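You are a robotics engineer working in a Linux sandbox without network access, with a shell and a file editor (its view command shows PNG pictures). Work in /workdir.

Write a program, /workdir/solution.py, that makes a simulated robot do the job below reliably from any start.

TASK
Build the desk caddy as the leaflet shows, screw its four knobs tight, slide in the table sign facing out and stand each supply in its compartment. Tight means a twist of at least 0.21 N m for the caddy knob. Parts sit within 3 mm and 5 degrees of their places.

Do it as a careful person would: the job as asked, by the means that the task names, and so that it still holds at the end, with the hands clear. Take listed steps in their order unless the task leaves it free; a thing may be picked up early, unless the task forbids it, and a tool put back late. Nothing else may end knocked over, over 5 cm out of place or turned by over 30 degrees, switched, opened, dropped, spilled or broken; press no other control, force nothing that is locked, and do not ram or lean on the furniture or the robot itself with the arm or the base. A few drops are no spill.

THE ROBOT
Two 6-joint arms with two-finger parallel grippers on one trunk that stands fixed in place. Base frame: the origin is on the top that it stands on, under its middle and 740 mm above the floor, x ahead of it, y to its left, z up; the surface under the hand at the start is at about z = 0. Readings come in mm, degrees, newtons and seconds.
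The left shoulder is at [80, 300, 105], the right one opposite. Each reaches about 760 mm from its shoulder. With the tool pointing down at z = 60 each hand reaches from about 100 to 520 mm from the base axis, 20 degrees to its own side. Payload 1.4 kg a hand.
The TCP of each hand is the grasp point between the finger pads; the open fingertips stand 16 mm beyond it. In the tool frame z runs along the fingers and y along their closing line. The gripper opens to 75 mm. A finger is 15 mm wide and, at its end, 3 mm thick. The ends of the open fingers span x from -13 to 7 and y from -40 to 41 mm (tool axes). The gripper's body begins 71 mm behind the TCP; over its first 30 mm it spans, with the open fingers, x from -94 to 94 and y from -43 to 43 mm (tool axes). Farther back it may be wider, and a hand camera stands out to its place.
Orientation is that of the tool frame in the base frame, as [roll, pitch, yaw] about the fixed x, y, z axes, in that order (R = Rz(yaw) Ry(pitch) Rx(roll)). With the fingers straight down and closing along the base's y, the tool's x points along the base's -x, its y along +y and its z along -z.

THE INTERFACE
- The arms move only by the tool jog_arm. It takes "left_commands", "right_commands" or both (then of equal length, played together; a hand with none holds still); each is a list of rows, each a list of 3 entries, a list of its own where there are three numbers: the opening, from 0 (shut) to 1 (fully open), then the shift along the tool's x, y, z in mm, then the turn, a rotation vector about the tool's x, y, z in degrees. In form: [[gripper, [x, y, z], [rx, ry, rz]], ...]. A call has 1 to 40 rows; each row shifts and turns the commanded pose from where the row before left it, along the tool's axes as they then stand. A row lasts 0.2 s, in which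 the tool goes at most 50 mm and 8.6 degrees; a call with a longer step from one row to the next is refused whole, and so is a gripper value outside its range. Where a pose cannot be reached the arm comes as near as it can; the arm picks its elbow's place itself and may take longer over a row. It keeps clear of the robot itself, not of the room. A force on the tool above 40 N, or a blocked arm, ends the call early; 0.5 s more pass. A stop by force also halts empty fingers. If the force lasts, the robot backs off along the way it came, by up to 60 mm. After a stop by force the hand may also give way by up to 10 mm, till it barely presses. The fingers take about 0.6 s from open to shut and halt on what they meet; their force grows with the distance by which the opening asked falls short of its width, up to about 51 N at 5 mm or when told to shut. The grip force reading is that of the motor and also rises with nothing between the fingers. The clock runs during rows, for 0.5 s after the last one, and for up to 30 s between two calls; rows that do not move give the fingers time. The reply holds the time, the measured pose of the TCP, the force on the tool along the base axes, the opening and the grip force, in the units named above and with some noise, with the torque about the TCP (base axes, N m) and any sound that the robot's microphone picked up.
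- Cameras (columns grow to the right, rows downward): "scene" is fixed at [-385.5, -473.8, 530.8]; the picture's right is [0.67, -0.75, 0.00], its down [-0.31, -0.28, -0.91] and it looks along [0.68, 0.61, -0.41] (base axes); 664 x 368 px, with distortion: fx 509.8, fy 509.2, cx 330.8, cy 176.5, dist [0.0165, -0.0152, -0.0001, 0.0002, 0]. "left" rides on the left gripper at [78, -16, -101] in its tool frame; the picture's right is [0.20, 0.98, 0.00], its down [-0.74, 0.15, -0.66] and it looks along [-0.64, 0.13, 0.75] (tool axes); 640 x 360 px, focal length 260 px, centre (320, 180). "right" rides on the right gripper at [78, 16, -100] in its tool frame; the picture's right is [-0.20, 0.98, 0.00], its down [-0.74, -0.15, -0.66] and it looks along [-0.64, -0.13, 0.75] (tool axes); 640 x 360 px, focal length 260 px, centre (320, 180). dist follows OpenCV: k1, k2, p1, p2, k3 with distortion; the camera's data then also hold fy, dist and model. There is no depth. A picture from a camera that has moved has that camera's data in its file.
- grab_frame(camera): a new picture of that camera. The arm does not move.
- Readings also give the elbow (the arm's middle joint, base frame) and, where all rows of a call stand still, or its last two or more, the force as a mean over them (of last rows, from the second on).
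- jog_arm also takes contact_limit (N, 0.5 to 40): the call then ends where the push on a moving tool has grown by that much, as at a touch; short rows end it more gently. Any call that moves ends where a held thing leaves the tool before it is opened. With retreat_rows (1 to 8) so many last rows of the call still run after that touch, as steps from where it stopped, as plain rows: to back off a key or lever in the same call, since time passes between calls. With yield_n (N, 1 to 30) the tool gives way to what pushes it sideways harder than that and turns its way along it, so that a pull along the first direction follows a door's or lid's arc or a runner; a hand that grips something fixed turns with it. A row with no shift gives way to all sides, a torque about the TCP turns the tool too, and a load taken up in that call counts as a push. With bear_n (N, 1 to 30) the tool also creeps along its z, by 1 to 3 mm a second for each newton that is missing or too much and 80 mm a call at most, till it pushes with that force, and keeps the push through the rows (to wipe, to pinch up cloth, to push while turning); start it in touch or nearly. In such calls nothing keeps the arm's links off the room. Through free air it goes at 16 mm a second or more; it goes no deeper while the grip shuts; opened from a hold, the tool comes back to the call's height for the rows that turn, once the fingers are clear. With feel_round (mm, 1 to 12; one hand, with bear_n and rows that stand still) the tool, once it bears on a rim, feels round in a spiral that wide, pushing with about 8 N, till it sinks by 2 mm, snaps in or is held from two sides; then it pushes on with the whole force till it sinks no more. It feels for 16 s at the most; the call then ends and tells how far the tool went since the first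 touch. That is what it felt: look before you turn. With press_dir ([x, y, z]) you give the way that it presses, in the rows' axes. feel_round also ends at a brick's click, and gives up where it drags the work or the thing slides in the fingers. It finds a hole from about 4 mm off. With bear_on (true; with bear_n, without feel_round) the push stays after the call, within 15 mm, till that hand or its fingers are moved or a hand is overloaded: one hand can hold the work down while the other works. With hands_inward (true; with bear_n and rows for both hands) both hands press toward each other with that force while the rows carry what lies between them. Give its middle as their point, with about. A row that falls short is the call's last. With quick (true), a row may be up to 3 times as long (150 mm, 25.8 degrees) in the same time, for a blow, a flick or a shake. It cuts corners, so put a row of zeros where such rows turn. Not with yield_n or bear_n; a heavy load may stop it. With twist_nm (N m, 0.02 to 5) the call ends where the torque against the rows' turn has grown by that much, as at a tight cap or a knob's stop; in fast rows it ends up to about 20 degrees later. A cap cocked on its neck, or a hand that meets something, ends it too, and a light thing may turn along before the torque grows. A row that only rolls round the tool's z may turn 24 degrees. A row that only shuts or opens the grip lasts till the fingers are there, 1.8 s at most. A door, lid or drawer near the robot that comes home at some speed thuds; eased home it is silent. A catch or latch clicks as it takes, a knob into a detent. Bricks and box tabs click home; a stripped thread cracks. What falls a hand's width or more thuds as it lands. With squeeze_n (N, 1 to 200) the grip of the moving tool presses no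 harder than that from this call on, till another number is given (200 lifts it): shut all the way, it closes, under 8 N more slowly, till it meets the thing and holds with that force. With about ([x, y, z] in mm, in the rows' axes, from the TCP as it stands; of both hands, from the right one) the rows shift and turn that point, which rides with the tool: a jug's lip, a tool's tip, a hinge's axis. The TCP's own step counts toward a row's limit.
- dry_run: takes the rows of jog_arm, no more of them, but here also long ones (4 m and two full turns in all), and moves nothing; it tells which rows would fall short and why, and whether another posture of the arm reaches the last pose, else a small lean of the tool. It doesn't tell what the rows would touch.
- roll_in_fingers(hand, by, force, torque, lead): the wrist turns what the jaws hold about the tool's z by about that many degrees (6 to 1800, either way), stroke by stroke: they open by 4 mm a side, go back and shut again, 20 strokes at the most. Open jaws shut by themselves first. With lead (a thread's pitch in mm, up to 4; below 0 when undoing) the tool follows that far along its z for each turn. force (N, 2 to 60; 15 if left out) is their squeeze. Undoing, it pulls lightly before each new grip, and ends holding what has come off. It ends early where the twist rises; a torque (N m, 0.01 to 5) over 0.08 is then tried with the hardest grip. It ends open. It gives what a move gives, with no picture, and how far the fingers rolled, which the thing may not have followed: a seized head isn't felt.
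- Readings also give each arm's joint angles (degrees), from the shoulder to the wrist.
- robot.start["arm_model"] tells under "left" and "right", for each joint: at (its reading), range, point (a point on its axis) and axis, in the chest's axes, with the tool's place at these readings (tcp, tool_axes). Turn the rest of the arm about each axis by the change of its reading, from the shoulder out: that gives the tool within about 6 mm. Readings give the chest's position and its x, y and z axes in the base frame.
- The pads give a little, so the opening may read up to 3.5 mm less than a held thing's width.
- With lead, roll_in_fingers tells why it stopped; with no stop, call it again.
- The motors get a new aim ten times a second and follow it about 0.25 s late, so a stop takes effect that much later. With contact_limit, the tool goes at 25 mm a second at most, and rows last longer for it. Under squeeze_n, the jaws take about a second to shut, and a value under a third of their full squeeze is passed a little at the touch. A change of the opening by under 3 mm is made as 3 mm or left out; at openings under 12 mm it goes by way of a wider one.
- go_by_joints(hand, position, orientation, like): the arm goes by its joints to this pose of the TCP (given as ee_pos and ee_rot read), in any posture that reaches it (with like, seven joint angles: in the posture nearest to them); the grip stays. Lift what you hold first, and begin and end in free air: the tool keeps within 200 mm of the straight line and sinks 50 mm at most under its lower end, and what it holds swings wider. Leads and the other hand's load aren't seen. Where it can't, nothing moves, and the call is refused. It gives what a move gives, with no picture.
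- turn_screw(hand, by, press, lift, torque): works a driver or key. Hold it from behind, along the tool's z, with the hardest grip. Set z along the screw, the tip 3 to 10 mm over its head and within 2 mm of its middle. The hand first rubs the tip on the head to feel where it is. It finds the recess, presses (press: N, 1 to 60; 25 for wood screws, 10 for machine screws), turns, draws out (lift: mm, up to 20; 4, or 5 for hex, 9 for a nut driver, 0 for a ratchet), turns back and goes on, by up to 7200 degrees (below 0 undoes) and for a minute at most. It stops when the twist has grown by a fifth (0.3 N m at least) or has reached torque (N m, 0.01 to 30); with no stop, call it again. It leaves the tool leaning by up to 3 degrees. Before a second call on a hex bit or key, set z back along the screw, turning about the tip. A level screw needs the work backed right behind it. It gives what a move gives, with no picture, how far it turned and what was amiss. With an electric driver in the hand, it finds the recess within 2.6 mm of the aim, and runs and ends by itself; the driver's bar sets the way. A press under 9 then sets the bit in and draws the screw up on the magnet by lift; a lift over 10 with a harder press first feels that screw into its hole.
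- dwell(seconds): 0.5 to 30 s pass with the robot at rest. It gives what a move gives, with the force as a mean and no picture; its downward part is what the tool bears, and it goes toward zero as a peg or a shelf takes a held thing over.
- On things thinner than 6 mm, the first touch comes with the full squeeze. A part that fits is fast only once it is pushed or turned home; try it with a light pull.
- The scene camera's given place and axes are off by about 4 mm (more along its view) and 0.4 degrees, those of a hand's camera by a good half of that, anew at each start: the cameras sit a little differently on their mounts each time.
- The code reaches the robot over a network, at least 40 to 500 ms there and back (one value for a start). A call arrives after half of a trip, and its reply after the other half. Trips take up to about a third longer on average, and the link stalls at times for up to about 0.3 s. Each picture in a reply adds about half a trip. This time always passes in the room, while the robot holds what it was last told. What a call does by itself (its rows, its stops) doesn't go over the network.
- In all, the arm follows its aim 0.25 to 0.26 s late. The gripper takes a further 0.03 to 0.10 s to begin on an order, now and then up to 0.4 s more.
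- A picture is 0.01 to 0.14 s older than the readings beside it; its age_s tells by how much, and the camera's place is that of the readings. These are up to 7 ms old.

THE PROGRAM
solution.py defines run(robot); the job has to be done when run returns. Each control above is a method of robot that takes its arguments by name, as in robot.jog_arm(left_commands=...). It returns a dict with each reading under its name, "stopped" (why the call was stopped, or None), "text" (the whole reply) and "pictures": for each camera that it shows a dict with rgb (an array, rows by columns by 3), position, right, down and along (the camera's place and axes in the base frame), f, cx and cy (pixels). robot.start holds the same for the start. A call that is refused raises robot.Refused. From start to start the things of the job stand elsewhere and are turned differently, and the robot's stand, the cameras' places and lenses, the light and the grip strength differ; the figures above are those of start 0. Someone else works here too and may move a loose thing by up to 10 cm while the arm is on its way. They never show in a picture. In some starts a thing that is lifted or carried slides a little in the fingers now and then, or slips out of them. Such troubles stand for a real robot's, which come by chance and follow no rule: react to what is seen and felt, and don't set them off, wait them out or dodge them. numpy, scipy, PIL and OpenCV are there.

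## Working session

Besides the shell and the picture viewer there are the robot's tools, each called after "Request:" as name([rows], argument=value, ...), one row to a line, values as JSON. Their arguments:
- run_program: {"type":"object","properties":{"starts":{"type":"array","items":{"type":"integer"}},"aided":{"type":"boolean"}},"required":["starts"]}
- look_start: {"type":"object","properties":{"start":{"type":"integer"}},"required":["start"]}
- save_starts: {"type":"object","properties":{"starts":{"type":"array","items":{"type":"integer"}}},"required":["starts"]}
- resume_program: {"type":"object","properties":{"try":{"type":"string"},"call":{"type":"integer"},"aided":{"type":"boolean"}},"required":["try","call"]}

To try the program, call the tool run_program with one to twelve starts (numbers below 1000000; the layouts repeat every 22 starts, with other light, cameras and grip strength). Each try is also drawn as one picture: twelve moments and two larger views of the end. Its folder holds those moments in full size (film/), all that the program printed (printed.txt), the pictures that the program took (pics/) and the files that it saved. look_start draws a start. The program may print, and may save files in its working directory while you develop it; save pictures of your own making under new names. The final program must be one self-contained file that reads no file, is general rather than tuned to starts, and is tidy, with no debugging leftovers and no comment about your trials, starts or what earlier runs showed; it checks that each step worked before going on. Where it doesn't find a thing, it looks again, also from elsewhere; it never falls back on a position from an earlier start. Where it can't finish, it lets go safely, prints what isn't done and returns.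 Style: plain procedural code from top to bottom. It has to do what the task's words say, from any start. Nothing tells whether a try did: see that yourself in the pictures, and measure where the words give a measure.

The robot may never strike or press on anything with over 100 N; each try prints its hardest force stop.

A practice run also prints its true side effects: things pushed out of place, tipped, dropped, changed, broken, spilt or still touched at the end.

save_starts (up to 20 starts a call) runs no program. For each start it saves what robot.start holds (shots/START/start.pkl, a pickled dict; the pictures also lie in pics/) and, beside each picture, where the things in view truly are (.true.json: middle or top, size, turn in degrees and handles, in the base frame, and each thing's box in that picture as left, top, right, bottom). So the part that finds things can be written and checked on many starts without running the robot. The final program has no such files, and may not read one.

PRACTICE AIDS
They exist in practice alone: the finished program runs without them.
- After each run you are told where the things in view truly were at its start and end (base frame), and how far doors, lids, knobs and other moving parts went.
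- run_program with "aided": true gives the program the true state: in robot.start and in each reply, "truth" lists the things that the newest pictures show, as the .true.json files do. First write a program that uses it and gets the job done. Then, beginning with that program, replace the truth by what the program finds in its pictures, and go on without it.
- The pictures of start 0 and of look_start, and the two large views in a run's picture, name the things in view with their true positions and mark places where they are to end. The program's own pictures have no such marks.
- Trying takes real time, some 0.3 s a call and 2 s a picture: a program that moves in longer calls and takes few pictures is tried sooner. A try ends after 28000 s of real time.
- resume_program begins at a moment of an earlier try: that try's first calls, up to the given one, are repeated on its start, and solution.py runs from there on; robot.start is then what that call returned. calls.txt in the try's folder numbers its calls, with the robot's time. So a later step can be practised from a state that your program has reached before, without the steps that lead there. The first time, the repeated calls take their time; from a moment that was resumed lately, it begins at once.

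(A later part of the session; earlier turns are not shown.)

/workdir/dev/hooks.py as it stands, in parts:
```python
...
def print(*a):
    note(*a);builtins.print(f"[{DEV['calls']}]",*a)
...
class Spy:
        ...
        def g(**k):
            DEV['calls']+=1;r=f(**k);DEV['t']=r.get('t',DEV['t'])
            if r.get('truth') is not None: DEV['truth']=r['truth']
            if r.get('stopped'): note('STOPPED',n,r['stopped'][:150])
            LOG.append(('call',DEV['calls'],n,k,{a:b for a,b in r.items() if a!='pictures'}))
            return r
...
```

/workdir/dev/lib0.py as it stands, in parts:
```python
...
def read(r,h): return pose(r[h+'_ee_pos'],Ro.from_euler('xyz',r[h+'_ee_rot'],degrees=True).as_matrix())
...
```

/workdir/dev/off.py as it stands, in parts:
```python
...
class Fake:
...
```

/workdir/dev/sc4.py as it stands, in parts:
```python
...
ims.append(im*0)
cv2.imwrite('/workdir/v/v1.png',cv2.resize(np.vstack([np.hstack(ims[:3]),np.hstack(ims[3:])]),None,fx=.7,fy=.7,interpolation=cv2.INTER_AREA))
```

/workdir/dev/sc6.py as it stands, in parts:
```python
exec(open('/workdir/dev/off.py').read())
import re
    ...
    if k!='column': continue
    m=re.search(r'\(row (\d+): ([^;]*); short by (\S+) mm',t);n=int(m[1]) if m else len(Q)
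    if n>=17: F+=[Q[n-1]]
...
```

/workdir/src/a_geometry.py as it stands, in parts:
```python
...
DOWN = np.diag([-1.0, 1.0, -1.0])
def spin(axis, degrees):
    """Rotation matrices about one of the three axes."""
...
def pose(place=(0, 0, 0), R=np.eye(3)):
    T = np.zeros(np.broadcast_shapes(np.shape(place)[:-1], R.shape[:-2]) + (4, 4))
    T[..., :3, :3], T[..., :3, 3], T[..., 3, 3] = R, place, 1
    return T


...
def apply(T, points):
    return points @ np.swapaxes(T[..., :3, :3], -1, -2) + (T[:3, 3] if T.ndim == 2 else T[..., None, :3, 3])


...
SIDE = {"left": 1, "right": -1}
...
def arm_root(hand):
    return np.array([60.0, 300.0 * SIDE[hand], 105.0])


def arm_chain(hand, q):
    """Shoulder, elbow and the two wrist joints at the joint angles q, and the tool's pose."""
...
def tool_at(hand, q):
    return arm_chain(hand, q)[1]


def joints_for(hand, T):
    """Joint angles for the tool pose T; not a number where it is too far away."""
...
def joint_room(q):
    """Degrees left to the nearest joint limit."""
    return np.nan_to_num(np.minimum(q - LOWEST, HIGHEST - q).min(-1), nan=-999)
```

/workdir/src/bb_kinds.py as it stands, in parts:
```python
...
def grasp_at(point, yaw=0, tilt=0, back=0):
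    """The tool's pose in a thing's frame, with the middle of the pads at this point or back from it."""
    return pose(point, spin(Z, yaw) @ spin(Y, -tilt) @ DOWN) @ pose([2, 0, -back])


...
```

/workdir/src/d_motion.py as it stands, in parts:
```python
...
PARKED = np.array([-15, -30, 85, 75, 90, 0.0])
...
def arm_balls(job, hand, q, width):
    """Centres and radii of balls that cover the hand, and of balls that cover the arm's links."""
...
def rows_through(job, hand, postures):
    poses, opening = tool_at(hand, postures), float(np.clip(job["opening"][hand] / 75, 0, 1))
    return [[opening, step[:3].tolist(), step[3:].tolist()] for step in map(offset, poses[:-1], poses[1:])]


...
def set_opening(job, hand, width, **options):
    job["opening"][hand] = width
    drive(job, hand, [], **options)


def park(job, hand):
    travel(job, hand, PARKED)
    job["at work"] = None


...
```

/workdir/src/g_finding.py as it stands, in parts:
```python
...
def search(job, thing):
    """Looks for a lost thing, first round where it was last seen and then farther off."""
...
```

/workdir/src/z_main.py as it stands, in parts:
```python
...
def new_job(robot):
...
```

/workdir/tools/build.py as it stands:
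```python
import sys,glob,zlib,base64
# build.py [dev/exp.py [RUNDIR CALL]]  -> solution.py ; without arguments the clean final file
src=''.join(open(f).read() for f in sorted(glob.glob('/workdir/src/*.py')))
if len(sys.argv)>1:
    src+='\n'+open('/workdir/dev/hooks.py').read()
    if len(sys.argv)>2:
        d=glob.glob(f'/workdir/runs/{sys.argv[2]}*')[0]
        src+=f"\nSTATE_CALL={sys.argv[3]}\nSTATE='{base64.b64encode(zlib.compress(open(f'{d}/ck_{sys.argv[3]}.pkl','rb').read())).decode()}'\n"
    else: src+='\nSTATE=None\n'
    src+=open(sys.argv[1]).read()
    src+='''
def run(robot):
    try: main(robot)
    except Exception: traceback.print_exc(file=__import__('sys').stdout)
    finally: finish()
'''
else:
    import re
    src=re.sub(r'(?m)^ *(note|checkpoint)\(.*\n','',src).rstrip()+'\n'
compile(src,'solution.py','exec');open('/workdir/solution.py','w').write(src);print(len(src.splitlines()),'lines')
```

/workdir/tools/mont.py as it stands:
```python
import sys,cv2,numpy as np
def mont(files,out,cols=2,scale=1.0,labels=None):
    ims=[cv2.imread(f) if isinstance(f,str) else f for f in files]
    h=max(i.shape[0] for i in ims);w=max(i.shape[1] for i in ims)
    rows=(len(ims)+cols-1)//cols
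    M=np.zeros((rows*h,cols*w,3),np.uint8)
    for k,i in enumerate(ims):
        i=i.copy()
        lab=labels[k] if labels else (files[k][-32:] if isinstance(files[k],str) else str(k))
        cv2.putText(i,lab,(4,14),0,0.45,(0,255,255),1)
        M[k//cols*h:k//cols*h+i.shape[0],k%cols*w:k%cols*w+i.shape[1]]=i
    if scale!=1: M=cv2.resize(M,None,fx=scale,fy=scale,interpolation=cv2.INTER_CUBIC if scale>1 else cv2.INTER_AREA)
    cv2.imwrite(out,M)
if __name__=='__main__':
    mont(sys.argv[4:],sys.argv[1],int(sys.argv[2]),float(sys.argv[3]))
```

```bash
cd /workdir && cat > dev/x11.py <<'E'
def main(robot):
    job=new_job(Spy(robot));rng=np.random.default_rng(1);out=[];R=job['robot']
    for h in SIDE: park(job,h)
    for h in SIDE: set_opening(job,h,44,rest=3)
    for hand,target,count in (('left','left',330),('right','right',170),('right','left',150),('left','right',100)):
        centre=arm_root(target)*[1,1,0];N=200000;own=hand==target
        r=rng.uniform(45,110,N);a=rng.uniform(-100,100,N) if own else rng.uniform(-80,20,N)*SIDE[target]
        out_dir=np.c_[np.cos(np.radians(a)),np.sin(np.radians(a)),0*a];P=centre+r[:,None]*out_dir+np.outer(rng.uniform(15,100,N),[0,0,1])
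        T=pose(P,spin(Z,rng.uniform(0,360,N))@spin(Y,rng.uniform(-70,40,N))@DOWN);q=joints_for(hand,T);qo=joints_for(hand,pose(out_dir*90)@T)
        m=(joint_room(q)>-1)&(joint_room(qo)>0)&(np.abs(q-qo).max(1)<60);n=0
        for goal,T1,o in zip(q[m],T[m],out_dir[m]):
            way=joints_for(hand,pose(np.outer(np.linspace(90,0,28),o))@T1);mid=np.array([min(way[0,0],40),*way[0,1:]])
            Q=np.vstack([np.linspace(job['aim'][hand]+job['lead'][hand],mid,8),np.linspace(mid,way[0],6)[1:],way[1:]])
            try: t=R.dry_run(**{hand+'_commands':rows_through(job,hand,Q)})['text']
            except robot.Refused as e: print('refused',e);continue
            out.append((hand,target,Q,t));n+=1
            if n==count: break
    pickle.dump(out,open('dry.pkl','wb'));print(len(out))
E
python3 tools/build.py dev/x11.py
```

```text
2122 lines
```

Request:
run_program(starts=[0], aided=true)

```text
start 0: the program ran to its end; ended at 125 s after 758 calls; force stops 0; side effects: none; picture: runs/035_start0/film.png
truly, at the start (base frame, mm): caddy base middle [263.0, 215.0, 40.0], turned 87.0 degrees; corner post middle [325.0, 504.0, 33.0], turned 103.0 degrees; yellow caddy wall middle [294.0, 405.0, 36.0], turned -90.0 degrees; green caddy wall middle [338.0, 405.0, 36.0], turned -90.0 degrees; blue caddy wall middle [250.0, 405.0, 36.0], turned -90.0 degrees; lower divider middle [255.0, 45.0, 35.0], turned -90.0 degrees; upper divider middle [295.0, 45.0, 35.0], turned -90.0 degrees; table sign middle [190.0, 45.0, 30.0], turned -90.0 degrees; crayon tube middle [364.0, 60.0, 51.0], turned 76.0 degrees; glue stick middle [125.0, -156.0, 55.0], turned -11.0 degrees; glue bottle middle [73.0, 125.0, 65.0], turned -99.0 degrees; pencil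 tube middle [219.0, -61.0, 56.0], turned 62.0 degrees; caddy knob middle [404.0, 351.0, 7.0], turned 82.0 degrees; caddy knob middle [400.0, 182.0, 7.0], turned 50.0 degrees; caddy knob middle [140.0, -47.0, 7.0], turned 47.0 degrees; caddy knob middle [373.0, -66.0, 7.0], turned 137.0 degrees
truly, at the end (base frame, mm): caddy base middle [263.0, 215.0, 40.0], turned 87.0 degrees; corner post middle [234.0, 522.0, 33.0], turned 33.0 degrees; corner post middle [325.0, 504.0, 33.0], turned 103.0 degrees; yellow caddy wall middle [294.0, 405.0, 36.0], turned -90.0 degrees; green caddy wall middle [338.0, 405.0, 36.0], turned -90.0 degrees; blue caddy wall middle [250.0, 405.0, 36.0], turned -90.0 degrees; lower divider middle [255.0, 45.0, 35.0], turned -90.0 degrees; upper divider middle [295.0, 45.0, 35.0], turned -90.0 degrees; table sign middle [190.0, 45.0, 30.0], turned -90.0 degrees; glue stick middle [125.0, -156.0, 55.0], turned -11.0 degrees; glue bottle middle [73.0, 125.0, 65.0], turned -99.0 degrees; pencil tube middle [219.0, -61.0, 56.0], turned 62.0 degrees; caddy knob middle [404.0, 351.0, 7.0], turned 82.0 degrees; caddy knob middle [400.0, 182.0, 7.0], turned 50.0 degrees; caddy knob middle [140.0, -47.0, 7.0], turned 47.0 degrees; green marker middle [293.0, -355.0, 20.0], turned -90.0 degrees
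[758] 750
```

```bash
cd /workdir && cat > dev/sc7.py <<'E'
exec(open('/workdir/dev/off.py').read())
import re,collections
D=pickle.load(open('/workdir/runs/035_start0/dry.pkl','rb'));job=new_job(Fake(0))
R=[]
for hand,target,Q,t in D:
    m=re.search(r'\(row (\d+): ([^;]*)',t);n=int(m[1]) if m else len(Q)
    R.append((hand,target,Q,n,m[2] if m else 'ok'))
print(collections.Counter((r[0],r[1],r[4],r[3]>13) for r in R))
pickle.dump(R,open('/workdir/dev/sc2.pkl','wb'))
ims=[]
for hand,target in (('left','left'),('right','right'),('right','left'),('left','right')):
    im=np.full((600,600,3),255,np.uint8);c0=arm_root(target)
    def px(p): return (int(300-(p[1]-c0[1])*1.4),int(400-(p[0]-c0[0])*1.4))
    for h,t,Q,n,why in R:
        if (h,t)==(hand,target) and n>13:
            P=tool_at(h,Q)[:,:3,3];cv2.line(im,px(P[12]),px(P[n-1]),(200,200,200),1)
    for h,t,Q,n,why in R:
        if (h,t)==(hand,target) and n>13:
            P=tool_at(h,Q)[:,:3,3];cv2.circle(im,px(P[n-1]),3,(0,0,255) if 'body' in why else (255,0,0) if 'other' in why else (0,160,0) if why=='ok' else (0,160,255),-1)
    cv2.circle(im,px(c0),59,0,1);cv2.circle(im,px(c0),120,0,1);cv2.putText(im,hand+' at '+target,(5,20),0,.7,0,1);ims.append(im[:520])
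cv2.imwrite('/workdir/v/v1.png',np.vstack([np.hstack(ims[:2]),np.hstack(ims[2:])]))
E
python3 dev/sc7.py
```

```text
Counter({('left', 'left', "the arm would meet the robot's body", True): 263, ('right', 'right', "the arm would meet the robot's body", True): 143, ('right', 'left', "the arm would meet the robot's body", True): 57, ('right', 'left', 'the arm would meet the other arm', True): 55, ('left', 'left', 'ok', True): 53, ('left', 'right', "the arm would meet the robot's body", True): 40, ('left', 'right', 'the arm would meet the other arm', True): 40, ('right', 'left', 'ok', True): 27, ('right', 'right', 'ok', True): 22, ('left', 'right', 'ok', True): 15, ('left', 'left', "the arm would meet the robot's body", False): 14, ('right', 'left', "the arm would meet the robot's body", False): 11, ('right', 'right', "the arm would meet the robot's body", False): 5, ('left', 'right', "the arm would meet the robot's body", False): 4, ('left', 'right', 'the arm would meet the other arm', False): 1})
```

View /workdir/v/v1.png

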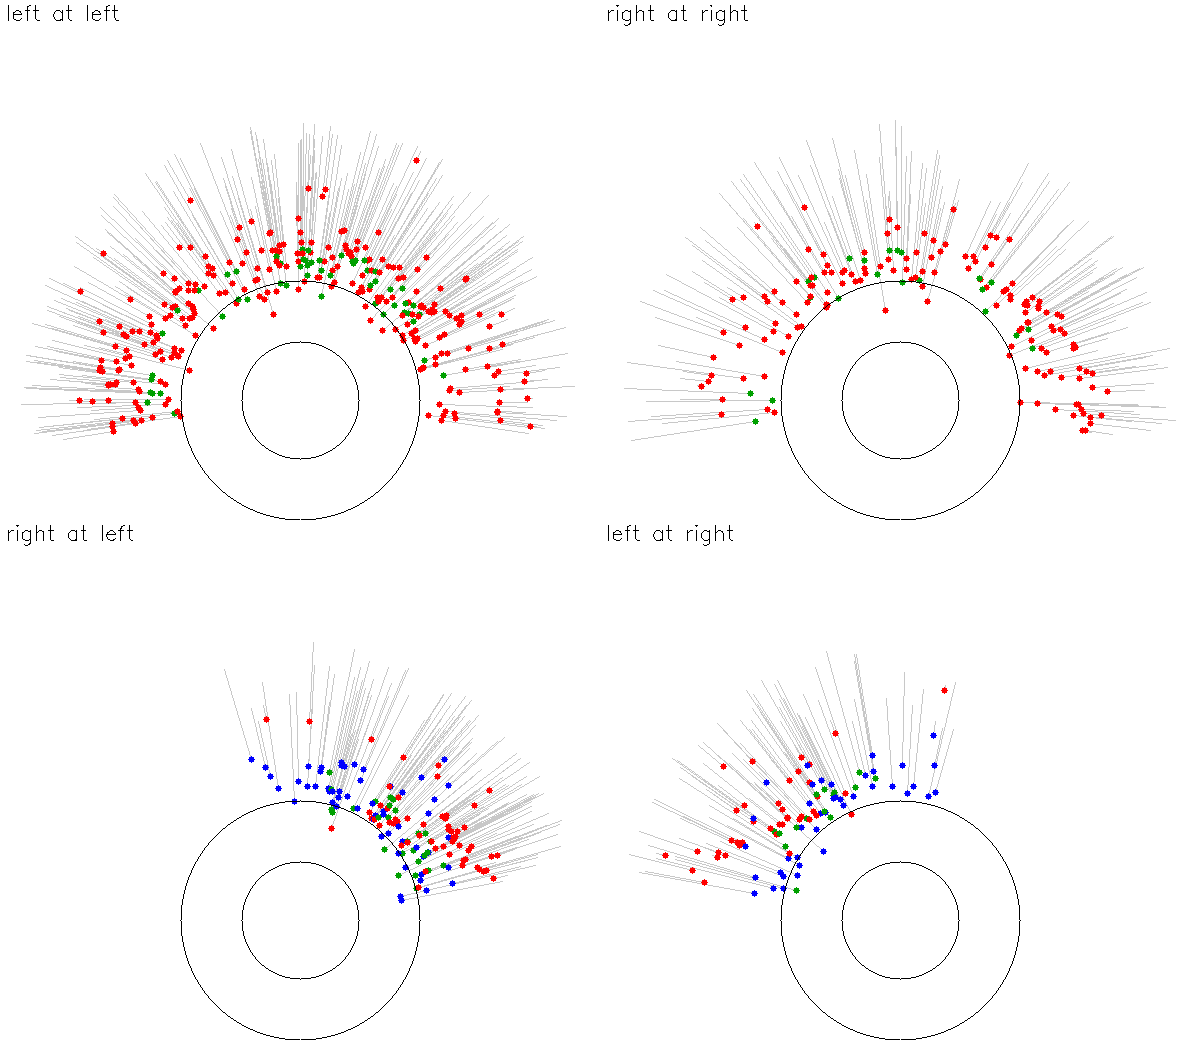

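```bash
cd /workdir && cat > dev/sc8.py <<'E'
exec(open('/workdir/dev/off.py').read())
import re
R=[r+(44,) for r in pickle.load(open('/workdir/dev/sc2.pkl','rb'))]
for k,Q,t in pickle.load(open('/workdir/runs/033_start0/dry.pkl','rb')):
    m=re.search(r'\(row (\d+): ([^;]*)',t);n=int(m[1]) if m else len(Q)
    if n>=17: R.append(('left','right' if k=='column' else 'mast',Q,n,m[2] if m else 'ok',47))
R=[r for r in R if r[3]>13]
# everything mirrored to the left hand
Q=np.array([(r[2][r[3]-1]+r[2][min(r[3],len(r[2])-1)])/2 for r in R]);hit=np.array([r[4]!='ok' for r in R]);W=np.array([r[5] for r in R])
kind=np.array([0 if r[0]==r[1] else 2 if r[1]=='mast' else 1 for r in R]);oth=np.array(['other' in r[4] for r in R])
J,T=arm_chain('left',Q);sw=pose(arm_root('left'),spin(Z,-Q[:,0]));up=pose(J[0],spin(Z,-Q[:,0])@spin(Y,Q[:,1]))
Jo,_=arm_chain('right',PARKED);swo=pose(arm_root('right'),spin(Z,PARKED[0]));upo=pose(Jo[0],spin(Z,PARKED[0])@spin(Y,PARKED[1]))
P0=dict(fing=[(-3,3,2,14),(-15,6,-25,22),(-25,10,-52,28)],body=[(-65,0,-90,38),(-5,0,-90,38),(-44,0,-130,42),(40,0,-105,25),(78,-16,-105,34),(-44,0,-175,42)],
 foot=[(58,68,15,45),(60,0,35,45)],sh=[(0,0,-30,40),(20,0,0,45)],arm=[(0,0,45,36),(0,0,90,32),(0,0,135,32),(0,0,180,32),(0,0,230,36)],mast=[(0,0,15,50),(0,0,60,45),(-10,0,100,45),(-24,0,140,45),(-38,0,180,45),(-52,0,220,45),(-66,0,260,45),(-80,0,300,45)])
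P0={k:np.array(v,float) for k,v in P0.items()};x0=np.concatenate([v.ravel() for v in P0.values()])
def unpack(x):
    P={};i=0
    for k,v in P0.items(): P[k]=x[i:i+v.size].reshape(-1,4);i+=v.size
    return P
def gaps(x):
    P=unpack(x);n=len(Q);f=P['fing']
    loc=np.concatenate([f[None,:,:3]*[1,s,1]+W[:,None,None]*[0,s/2,0] for s in (1,-1)]+[np.broadcast_to(P['body'][:,:3],(n,6,3))],1);r=np.r_[f[:,3],f[:,3],P['body'][:,3]]
    C=np.einsum('nij,nkj->nki',T[:,:3,:3],loc)+T[:,None,:3,3]
    ft=P['foot'];F=np.array([(ft[0,0],y+s*ft[0,1],*ft[0,2:]) for y in (300,-300) for s in (1,-1)]+[(ft[1,0],y,*ft[1,2:]) for y in (300,-300)]+list(P['mast']*[1,0,1,1]))
    sh=P['sh']*[1,0,1,1];ar=P['arm']*[1,0,1,1]
    O=np.concatenate([np.broadcast_to(F[:,:3],(n,len(F),3)),apply(sw,sh[:,:3]),apply(up,ar[:,:3])],1);ro=np.r_[F[:,3],sh[:,3],ar[:,3]]
    O2=np.vstack([apply(swo,sh[:,:3]),apply(upo,ar[:,:3])]);r2=np.r_[sh[:,3],ar[:,3]]
    return np.linalg.norm(C[:,:,None]-O[:,None],axis=-1)-r[:,None]-ro,np.linalg.norm(C[:,:,None]-O2,axis=-1)-r[:,None]-r2-x_m
x_m=0
def res(x):
    a,b=[g.min((1,2)) for g in gaps(x)]
    return np.r_[np.where(hit&~oth,a,np.minimum(a,0)),np.where(hit&oth,b,np.minimum(b,0)),(x-x0)/12]
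best=None
for x_m in (0,8,16):
    s=least_squares(res,x0,loss='soft_l1',f_scale=2,max_nfev=40);print(x_m,s.cost)
    if best is None or s.cost<best[0].cost: best=(s,x_m)
s,x_m=best;x=s.x
for k,v in unpack(x).items(): print(k,v.round(0).tolist())
a,b=gaps(x);g=np.where(oth,b.min((1,2)),a.min((1,2)))
for k in range(3): print(k,np.percentile(g[hit&(kind==k)],[0,5,25,50,75,95,100]),'free',np.percentile(g[~hit&(kind==k)],[0,5,25]) if (~hit&(kind==k)).any() else '')
import collections
m=hit&(kind==0);print(collections.Counter(divmod(int(i),a.shape[2]) for i in a[m].reshape(m.sum(),-1).argmin(1)).most_common(14))
pickle.dump((unpack(x),x_m),open('/workdir/dev/scfit.pkl','wb'))
E
time python3 dev/sc8.py
```

```text
0 3921.884107129824
8 4026.387506026353
16 4271.362637722919
fing [[-3.0, -0.0, 9.0, 8.0], [-10.0, -8.0, -20.0, 24.0], [6.0, 24.0, -45.0, 2.0]]
body [[-48.0, -0.0, -92.0, 65.0], [-10.0, -1.0, -89.0, 31.0], [-44.0, 2.0, -130.0, 44.0], [37.0, -7.0, -105.0, 9.0], [80.0, -19.0, -109.0, 16.0], [-47.0, -27.0, -168.0, 49.0]]
foot [[66.0, 75.0, 36.0, 37.0], [60.0, -0.0, 44.0, 45.0]]
sh [[-1.0, -0.0, -30.0, 45.0], [7.0, 0.0, -12.0, 57.0]]
arm [[9.0, -0.0, 35.0, 40.0], [0.0, 0.0, 89.0, 38.0], [-19.0, 0.0, 159.0, 52.0], [-0.0, -0.0, 180.0, 32.0], [0.0, 0.0, 230.0, 36.0]]
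mast [[-2.0, 0.0, 29.0, 53.0], [-7.0, -0.0, 50.0, 47.0], [-10.0, -0.0, 90.0, 34.0], [-34.0, -0.0, 135.0, 26.0], [-43.0, -0.0, 181.0, 32.0], [-56.0, -0.0, 194.0, 36.0], [-75.0, 0.0, 263.0, 25.0], [-88.0, 0.0, 317.0, 38.0]]
0 [-13.32  -5.47  -1.94  -0.03   1.64   4.38   8.33] free [-9.24 -0.77  2.82]
1 [-17.51  -5.5   -1.97   0.63   3.25   7.43  26.3 ] free [-10.73   0.27   4.8 ]
2 [-18.53 -10.37  -1.45   0.3    4.79  13.01  19.21] free [-13.99  -6.1    1.23]
[((10, 16), 59), ((2, 15), 55), ((0, 0), 34), ((3, 0), 34), ((10, 17), 29), ((5, 15), 28), ((3, 1), 26), ((1, 15), 26), ((0, 1), 18), ((6, 16), 17), ((4, 15), 15), ((6, 15), 13), ((1, 0), 12), ((4, 1), 10)]
real	3m10.377s
user	2m52.003s
sys	0m30.615s
```

```bash
cd /workdir && python3 - <<'E'
import json,glob
for n in (1,2,5,7,17,19,18,20,9):
    T={}
    for f in glob.glob(f'/workdir/shots/{n}/pics/*.true.json'):
        d=json.load(open(f));d=d if isinstance(d,list) else d.get('things',d)
        for t in d: T[(t['name'].split()[-1],round(t['centre'][0]),round(t['centre'][1]))]=t.get('yaw')
    print(n,' '.join(f'{a}({x},{y},{w:.0f})' for (a,x,y),w in T.items() if a not in('wall','divider','marker')))
E
cat > dev/sc9.py <<'E'
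exec(open('/workdir/dev/off.py').read())
P,x_m=pickle.load(open('/workdir/dev/scfit.pkl','rb'))
def selfgap(Q,W,park=PARKED):
    J,T=arm_chain('left',Q);sw=pose(arm_root('left'),spin(Z,-Q[:,0]));up=pose(J[0],spin(Z,-Q[:,0])@spin(Y,Q[:,1]))
    Jo,_=arm_chain('right',park);swo=pose(arm_root('right'),spin(Z,park[0]));upo=pose(Jo[0],spin(Z,park[0])@spin(Y,park[1]))
    n=len(Q);f=P['fing'];loc=np.vstack([f[:,:3]*[1,s,1]+[0,s*W/2,0] for s in (1,-1)]+[P['body'][:,:3]]);r=np.r_[f[:,3],f[:,3],P['body'][:,3]];C=apply(T,loc)
    ft=P['foot'];F=np.array([(ft[0,0],y+s*ft[0,1],*ft[0,2:]) for y in (300,-300) for s in (1,-1)]+[(ft[1,0],y,*ft[1,2:]) for y in (300,-300)]+list(P['mast']*[1,0,1,1]))
    sh=P['sh']*[1,0,1,1];ar=P['arm']*[1,0,1,1]
    F=np.vstack([F,np.c_[apply(swo,sh[:,:3]),sh[:,3]],np.c_[apply(upo,ar[:,:3]),ar[:,3]]])
    O=np.concatenate([np.broadcast_to(F[:,:3],(n,len(F),3)),apply(sw,sh[:,:3]),apply(up,ar[:,:3])],1);ro=np.r_[F[:,3],sh[:,3],ar[:,3]]
    return (np.linalg.norm(C[:,:,None]-O[:,None],axis=-1)-r[:,None]-ro).min((1,2))
def best(name,x,y,yaws,heights,backs,W,tilts=range(-60,80,5)):
    for s in (1,-1):
      for back in backs:
        G=[(yaw,t,h,back) for yaw in yaws for t in tilts for h in heights]
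        T=np.array([pose([x,y*s,0])@grasp_at([0,0,h],yaw*s,t,b) for yaw,t,h,b in G]);q=joints_for('left',T);room=joint_room(q);m=room>1
        if not m.any(): continue
        (c,r),_=arm_balls(dict(error={'left':np.zeros(9)},mount=MOUNT),'left',q[m],W);low=(c[...,2]-r).min(1)
        g=np.where(low>0,selfgap(q[m],W),-99);o=np.argsort(-g)[:2]
        print(name,'own' if s*y>0 else 'other',[(np.array(G)[m][i].tolist(),round(g[i],1),round(room[m][i])) for i in o])
MOUNT=new_job(Fake(0))['mount']
if __name__=='__main__':
    for n,x,y,yaw in eval(sys.argv[1]): best(f'post{n}',x,y,yaw+np.arange(0,360,90),(45,58),(0,7,14),38)
    for n,x,y in ((1,115,-230),(7,126,-249)): best(f'knob{n}',x,y,range(0,360,10),(8,),(8,14),40)
    best('sign',140,295,(90,270),(34,44),(10,17),16)
    best('bottle1',100,-418,range(0,360,10),(82,),(0,7),50)
    best('pencil20',137,-394,range(0,360,10),(98,),(0,7),56)
E
```

```text
1 base(253,-191,-105) post(141,173,91) post(245,131,111) post(347,-75,108) sign(190,-355,-90) tube(168,-454,129) stick(374,-379,-103) bottle(100,-418,-37) tube(456,-368,81) knob(320,104,9)
2 base(278,-180,100) post(126,36,-101) post(412,-51,168) post(178,112,-153) post(417,74,68) tube(349,-464,164) stick(265,-526,3) bottle(432,-410,125) tube(412,-510,168) knob(133,-218,-127)
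5 base(262,4,-78) post(252,331,-177) post(448,265,-175) post(145,286,81) post(155,411,61) sign(190,-155,-90) tube(255,-287,101) stick(364,-273,-36) bottle(356,-170,73) tube(122,-174,-145)
7 base(260,-130,-90) post(161,170,-154) post(232,173,-30) post(270,229,-178) sign(190,-305,-90) tube(560,-423,-29) stick(428,-300,145) bottle(96,-442,94) tube(207,-447,-55) knob(126,-249,15) knob(414,-422,-118)
17 base(357,44,-99) post(110,55,89) post(143,250,146) post(83,419,155) post(263,339,-37) stick(212,-308,-47) bottle(350,-332,-142) tube(396,-131,48) knob(236,-67,28) knob(185,104,-102)
19 base(260,220,-90) post(365,280,-128) post(133,357,116) post(99,546,-42) sign(190,45,-90) tube(102,164,117) bottle(495,10,-22) tube(479,-106,19) knob(378,557,-175) knob(290,326,-179)
18 base(172,474,76) post(225,902,-171) post(94,760,-115) post(269,785,-16) post(70,673,-13) sign(140,295,-90) tube(147,199,-133) stick(-47,228,-86) bottle(349,240,155) tube(280,98,19)
20 base(214,-140,9) post(350,49,-39) post(106,118,-13) post(29,157,148) post(185,157,66) sign(140,-305,-90) tube(353,-131,144) stick(3,-131,-137) bottle(302,-397,7) tube(137,-394,116)
9 base(197,501,159) post(148,627,-105) post(461,867,-51) post(351,494,-29) post(40,663,-142) sign(190,345,-90) tube(280,151,113) stick(404,523,-158) bottle(388,390,144) tube(101,101,-159)
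```

```bash
cd /workdir && python3 dev/sc9.py "[(5,145,286,81),(17,143,250,146),(19,133,357,116)]"
```

```text
post5 own [([351, -60, 45, 0], np.float64(20.5), 4), ([351, -60, 58, 0], np.float64(19.5), 1)]
post5 own [([351, -60, 45, 7], np.float64(25.7), 3), ([351, -55, 58, 7], np.float64(23.4), 2)]
post5 own [([351, -60, 45, 14], np.float64(28.3), 1), ([351, -55, 45, 14], np.float64(25.8), 3)]
post5 other [([81, 60, 58, 0], np.float64(-10.0), 55), ([81, 55, 58, 0], np.float64(-11.8), 62)]
post5 other [([81, 65, 58, 7], np.float64(-6.0), 47), ([81, 60, 58, 7], np.float64(-7.0), 53)]
post5 other [([81, 65, 58, 14], np.float64(-4.3), 46), ([81, 60, 58, 14], np.float64(-5.5), 52)]
post17 own [([326, -50, 58, 0], np.float64(19.5), 4), ([326, -55, 58, 0], np.float64(19.3), 2)]
post17 own [([326, -50, 58, 7], np.float64(24.4), 2), ([326, -50, 45, 7], np.float64(21.9), 5)]
post17 own [([326, -55, 45, 14], np.float64(26.5), 2), ([326, -50, 45, 14], np.float64(26.4), 4)]
post17 other [([326, -25, 58, 0], np.float64(21.4), 3), ([326, -30, 58, 0], np.float64(20.9), 12)]
post17 other [([326, -30, 58, 7], np.float64(24.8), 10), ([326, -35, 58, 7], np.float64(24.7), 14)]
post17 other [([326, -60, 58, 14], np.float64(29.6), 14), ([326, -55, 58, 14], np.float64(29.6), 15)]
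post19 own [([386, -50, 58, 0], np.float64(10.4), 4), ([386, -55, 58, 0], np.float64(10.1), 3)]
post19 own [([386, -50, 58, 7], np.float64(16.2), 3), ([386, -55, 58, 7], np.float64(16.1), 1)]
post19 own [([386, -50, 58, 14], np.float64(22.3), 1), ([386, -45, 58, 14], np.float64(20.1), 3)]
post19 other [([116, 60, 58, 0], np.float64(-17.8), 30), ([116, 55, 58, 0], np.float64(-19.7), 13)]
post19 other [([116, 65, 58, 7], np.float64(-13.4), 43), ([116, 60, 58, 7], np.float64(-14.4), 33)]
post19 other [([116, 65, 58, 14], np.float64(-9.0), 45), ([116, 60, 58, 14], np.float64(-11.1), 36)]
knob1 other [([20, -40, 8, 8], np.float64(8.7), 13), ([20, -45, 8, 8], np.float64(8.6), 13)]
knob1 other [([20, -45, 8, 14], np.float64(10.1), 11), ([20, -40, 8, 14], np.float64(9.7), 11)]
knob1 own [([350, -45, 8, 8], np.float64(14.6), 10), ([0, -45, 8, 8], np.float64(14.4), 12)]
knob1 own [([350, -45, 8, 14], np.float64(16.3), 11), ([0, -45, 8, 14], np.float64(16.1), 14)]
knob7 other [([30, -40, 8, 8], np.float64(13.9), 17), ([30, -45, 8, 8], np.float64(13.8), 18)]
knob7 other [([30, -45, 8, 14], np.float64(14.8), 19), ([30, -40, 8, 14], np.float64(14.5), 18)]
knob7 own [([350, -45, 8, 8], np.float64(25.3), 12), ([340, -45, 8, 8], np.float64(23.8), 10)]
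knob7 own [([350, -45, 8, 14], np.float64(27.2), 13), ([350, -40, 8, 14], np.float64(25.4), 11)]
sign own [([270, -40, 44, 10], np.float64(-6.1), 4), ([270, -45, 44, 10], np.float64(-7.6), 5)]
sign own [([270, -40, 44, 17], np.float64(-3.4), 6), ([270, -45, 44, 17], np.float64(-4.6), 7)]
sign other [([90, 60, 44, 10], np.float64(-11.1), 55), ([90, 55, 44, 10], np.float64(-14.0), 61)]
sign other [([90, 60, 44, 17], np.float64(-5.7), 53), ([90, 55, 44, 17], np.float64(-8.7), 60)]
bottle1 other [([250, 70, 82, 0], np.float64(-30.3), 10), ([260, 70, 82, 0], np.float64(-40.6), 24)]
bottle1 other [([240, 75, 82, 7], np.float64(-20.7), 12), ([250, 70, 82, 7], np.float64(-31.8), 18)]
bottle1 own [([310, -30, 82, 0], np.float64(22.6), 5), ([310, -35, 82, 0], np.float64(22.3), 3)]
bottle1 own [([310, -30, 82, 7], np.float64(28.7), 4), ([310, -35, 82, 7], np.float64(28.6), 2)]
pencil20 other [([240, 75, 98, 0], np.float64(-3.3), 21), ([250, 65, 98, 0], np.float64(-7.3), 2)]
pencil20 other [([240, 70, 98, 7], np.float64(-1.6), 6), ([240, 75, 98, 7], np.float64(-2.5), 25)]
pencil20 own [([300, -25, 98, 0], np.float64(31.2), 3), ([300, -30, 98, 0], np.float64(31.0), 1)]
pencil20 own [([300, -25, 98, 7], np.float64(37.0), 2), ([290, -10, 98, 7], np.float64(35.1), 8)]
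```

```bash
cd /workdir && grep -n -A4 "^SIGN\|^KNOB\|^POST \|^POST=\|^BOTTLE\|^CRAYONS\|^STICK\|^PENCILS\|^BASE\|^WALL" src/b_models.py | cut -c1-200 | head -50; grep -n -A16 "def finger_model" src/b_models.py; cat > dev/sc10.py <<'E'
exec(open('/workdir/dev/sc9.py').read().split("if __name__")[0])
for y in (295,305):
  for s in (1,-1):
    for dx in (0,10,18):
        G=[(yaw,t,h,b,sg*dx) for yaw in (90,270) for t in range(-70,80,5) for h in (39,45) for b in (10,15) for sg in(1,-1)]
        T=np.array([pose([140,(y+d)*s,0])@grasp_at([0,0,h],yaw,t,b) for yaw,t,h,b,d in G]);q=joints_for('left',T);room=joint_room(q);m=room>1
        (c,r),_=arm_balls(dict(error={'left':np.zeros(9)},mount=MOUNT),'left',q[m],14);low=(c[...,2]-r).min(1)
        g=np.where(low>0,selfgap(q[m],14),-99);o=np.argsort(-g)[:3]
        print(y,s,dx,[(np.array(G)[m][i].tolist(),round(float(g[i]),1),round(room[m][i])) for i in o],q[m][o[0]].round())
E
python3 dev/sc10.py
```

```text
79:BASE = make_model(
80-    [(-70, 70, -70, 70, 0, POCKET_FLOOR, WOOD)]
81-    + [b + (POCKET_FLOOR, FLOOR, WOOD) for b in ((-70, 70, -41.5, 41.5), (-41.5, 41.5, -70, 70), (-70, 70, 66.5, 70),
82-                                                 (-70, 70, -70, -66.5), (66.5, 70, -70, 70), (-70, -66.5, -70, 70))]
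83-    + [(-36, 36, -68.2, -58, FLOOR, FLOOR + 0.1, RED), (58, 68.2, -36, 36, FLOOR, FLOOR + 0.1, YELLOW),
--
87:POST = make_model([(-12, 6, -12, 6, 0, 66, BROWN), (-12, 12, -12, -3, 0, 66, BROWN), (-12, -3, -12, 12, 0, 66, BROWN),
88-                   (3, 12, 3, 12, 0, 66, BROWN)], [(0, 0, 3.4, 66, 66.1, OTHER)], step=2.0)
89-SOLID_POST = make_model([(-12, 12, -12, 12, 0, 66, BROWN)])
90:WALL = {colour: make_model([(-47.5, 47.5, -2.5, 2.5, 0, 62, colour)] + mirrored([(2.5, 6.3, 2.5, 6.3, 0, 62, colour)]))
91-        for colour in (YELLOW, GREEN, BLUE)}
92:WALL[RED] = make_model([(-47.5, 47.5, -2.5, 2.5, 0, 62, RED), (-28.1, 28.1, -8.4, -2.5, 24, 28, RED)] + mirrored(
93-    [(2.5, 6.3, 2.5, 6.3, 0, 62, RED), (24.5, 28.1, -8.4, -2.5, 28, 62, RED), (20.6, 24.5, -8.4, -6.4, 28, 62, RED)]))
94-LOWER = make_model([(-51, 51, -2, 2, 0, 30, WHITE)] + mirrored([(2.5, 51, -2, 2, 30, 60, WHITE)]))
95-UPPER = make_model([(-51, 51, -2, 2, 30, 60, TEAL)] + mirrored([(2.5, 51, -2, 2, 0, 30, TEAL)]))
96:SIGN = make_model([(-24, 24, -1.4, 1.5, 0, 50, WOOD), (-23, 23, -1.5, -1.4, 1, 37, WHITE), (-23, 23, -1.5, -1.4, 37, 49, BLACK)], step=2.0)
97:KNOB = make_model(cylinders=[(0, 0, 13.8, 0, 11, BLACK), (0, 0, 11.5, 11, 14.3, BLACK)], step=2.0)
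98:CRAYONS = make_model(cylinders=[(0, 0, 20.2, 0, 84, ORANGE), (0, 0, 20.5, 84, 102, ORANGE)])
99:STICK = make_model(cylinders=[(0, 0, 14.6, 0, 12.5, WHITE), (0, 0, 15, 12.5, 110, PURPLE)])
100:PENCILS = make_model(cylinders=[(0, 0, 17.2, 0, 94, BLACK), (0, 0, 17.5, 94, 112, BLACK)])
101:BOTTLE = make_model(cylinders=[(0, 0, 19, 0, 15.7, WHITE), (0, 0, 19, 15.7, 67.5, TEAL), (0, 0, 19, 67.5, 90.4, WHITE),
102-                               (0, 0, 9, 90.4, 100.6, WHITE), (0, 0, 10.5, 100.6, 110.4, TEAL), (0, 0, 3, 110.4, 130, TEAL)])
103-
104-
62:def finger_model(width):
63-    """Both fingers at this opening and the gripper's body, in the tool frame."""
64-    tip, knee, shoulder = (7.06, 2.08, 13.37), (7.96, 6.43, -14.79), (9.02, 21.45, -53.51)
65-    end, far_knee, far_top = (2.97, 0, 17.01), (-9.22, 0, 10.79), (-44.91, 0, -40.53)
66-    lower = [tip, knee, end, far_knee, (7.06, 0, 13.4), (7.96, 0, -14.8), (-27, 0, -14.8), (-27, 3, -14.8)]
67-    upper = [knee, shoulder, far_top, (7.96, 0, -14.8), (-27, 0, -14.8), (14, 0, -68), (14, 26, -66), (-50, 0, -68)]
68-    hulls, lines = [], []
69-    for s in (1, -1):
70-        flip, shift = np.array([1, s, 1]), np.array([0, s * width / 2, 0])
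71-        hulls += [np.array(corners) * flip + shift for corners in (lower, upper)]
72-        lines += list(np.array([(tip, knee), (knee, shoulder), (far_knee, far_top)]) * flip + shift)
73-    hulls.append([(x, y, z) for x in (-60, 12) for y in (-36, 36) for z in (-110, -70)])
74-    return make_model(hulls=hulls, lines=lines)
75-
76-
77-STUD, FLOOR, POCKET_FLOOR, RIM, STUD_TOP = 54.0, 10.0, 6.6, 72.0, 80.0
78-CORNERS = [(-STUD, -STUD), (STUD, -STUD), (STUD, STUD), (-STUD, STUD)]
295 1 0 [([270, -40, 45, 15, 0], -3.4, 5), ([270, -40, 45, 15, 0], -3.4, 5), ([270, -40, 39, 15, 0], -3.7, 5)] [ 63.  -1. 142.  76. 107. -22.]
295 1 10 [([270, -35, 45, 15, -10], -0.0, 6), ([270, -35, 39, 15, -10], -0.3, 5), ([270, -40, 45, 15, -10], -1.7, 7)] [ 62.  -4. 141.  75. 105. -23.]
295 1 18 [([270, -30, 45, 15, -18], 2.2, 7), ([270, -30, 39, 15, -18], 1.7, 6), ([90, -40, 45, 15, 18], 1.5, 7)] [ 62.  -8. 140.  75. 104. -25.]
295 -1 0 [([270, 60, 45, 15, 0], -6.9, 53), ([270, 60, 45, 15, 0], -6.9, 53), ([270, 55, 45, 15, 0], -9.8, 60)] [80. 36. 94. -9. 81. -5.]
295 -1 10 [([270, 60, 45, 15, -10], 0.0, 50), ([270, 55, 45, 15, -10], -3.5, 57), ([270, 60, 45, 10, -10], -3.9, 51)] [ 80.  34.  97. -10.  81.  -5.]
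295 -1 18 [([270, 60, 45, 15, -18], 5.8, 48), ([270, 55, 45, 15, -18], 2.0, 54), ([270, 60, 45, 10, -18], 1.8, 49)] [ 80.  32.  99. -11.  81.  -5.]
305 1 0 [([90, -40, 45, 15, 0], -3.4, 5), ([90, -40, 45, 15, 0], -3.4, 5), ([90, -40, 39, 15, 0], -3.5, 5)] [-63.  -1. 142.  76.  73.  22.]
305 1 10 [([90, -40, 45, 15, 10], 2.8, 7), ([90, -45, 45, 15, 10], 0.6, 8), ([90, -40, 39, 15, 10], 0.4, 7)] [-64.   1. 140.  76.  74.  21.]
305 1 18 [([90, -40, 45, 15, 18], 7.4, 9), ([90, -35, 45, 15, 18], 5.3, 8), ([90, -35, 39, 15, 18], 5.0, 7)] [-65.   3. 138.  76.  74.  20.]
305 -1 0 [([270, 60, 45, 15, 0], -13.3, 57), ([270, 60, 45, 15, 0], -13.3, 57), ([270, 55, 45, 15, 0], -15.6, 64)] [80. 38. 90. -8. 82. -5.]
305 -1 10 [([270, 60, 45, 15, -10], -6.9, 53), ([270, 55, 45, 15, -10], -9.8, 60), ([270, 60, 45, 10, -10], -10.7, 55)] [80. 36. 94. -9. 81. -5.]
305 -1 18 [([270, 60, 45, 15, -18], -1.4, 51), ([270, 55, 45, 15, -18], -4.8, 57), ([270, 60, 45, 10, -18], -5.3, 52)] [ 80.  34.  96. -10.  81.  -5.]
```

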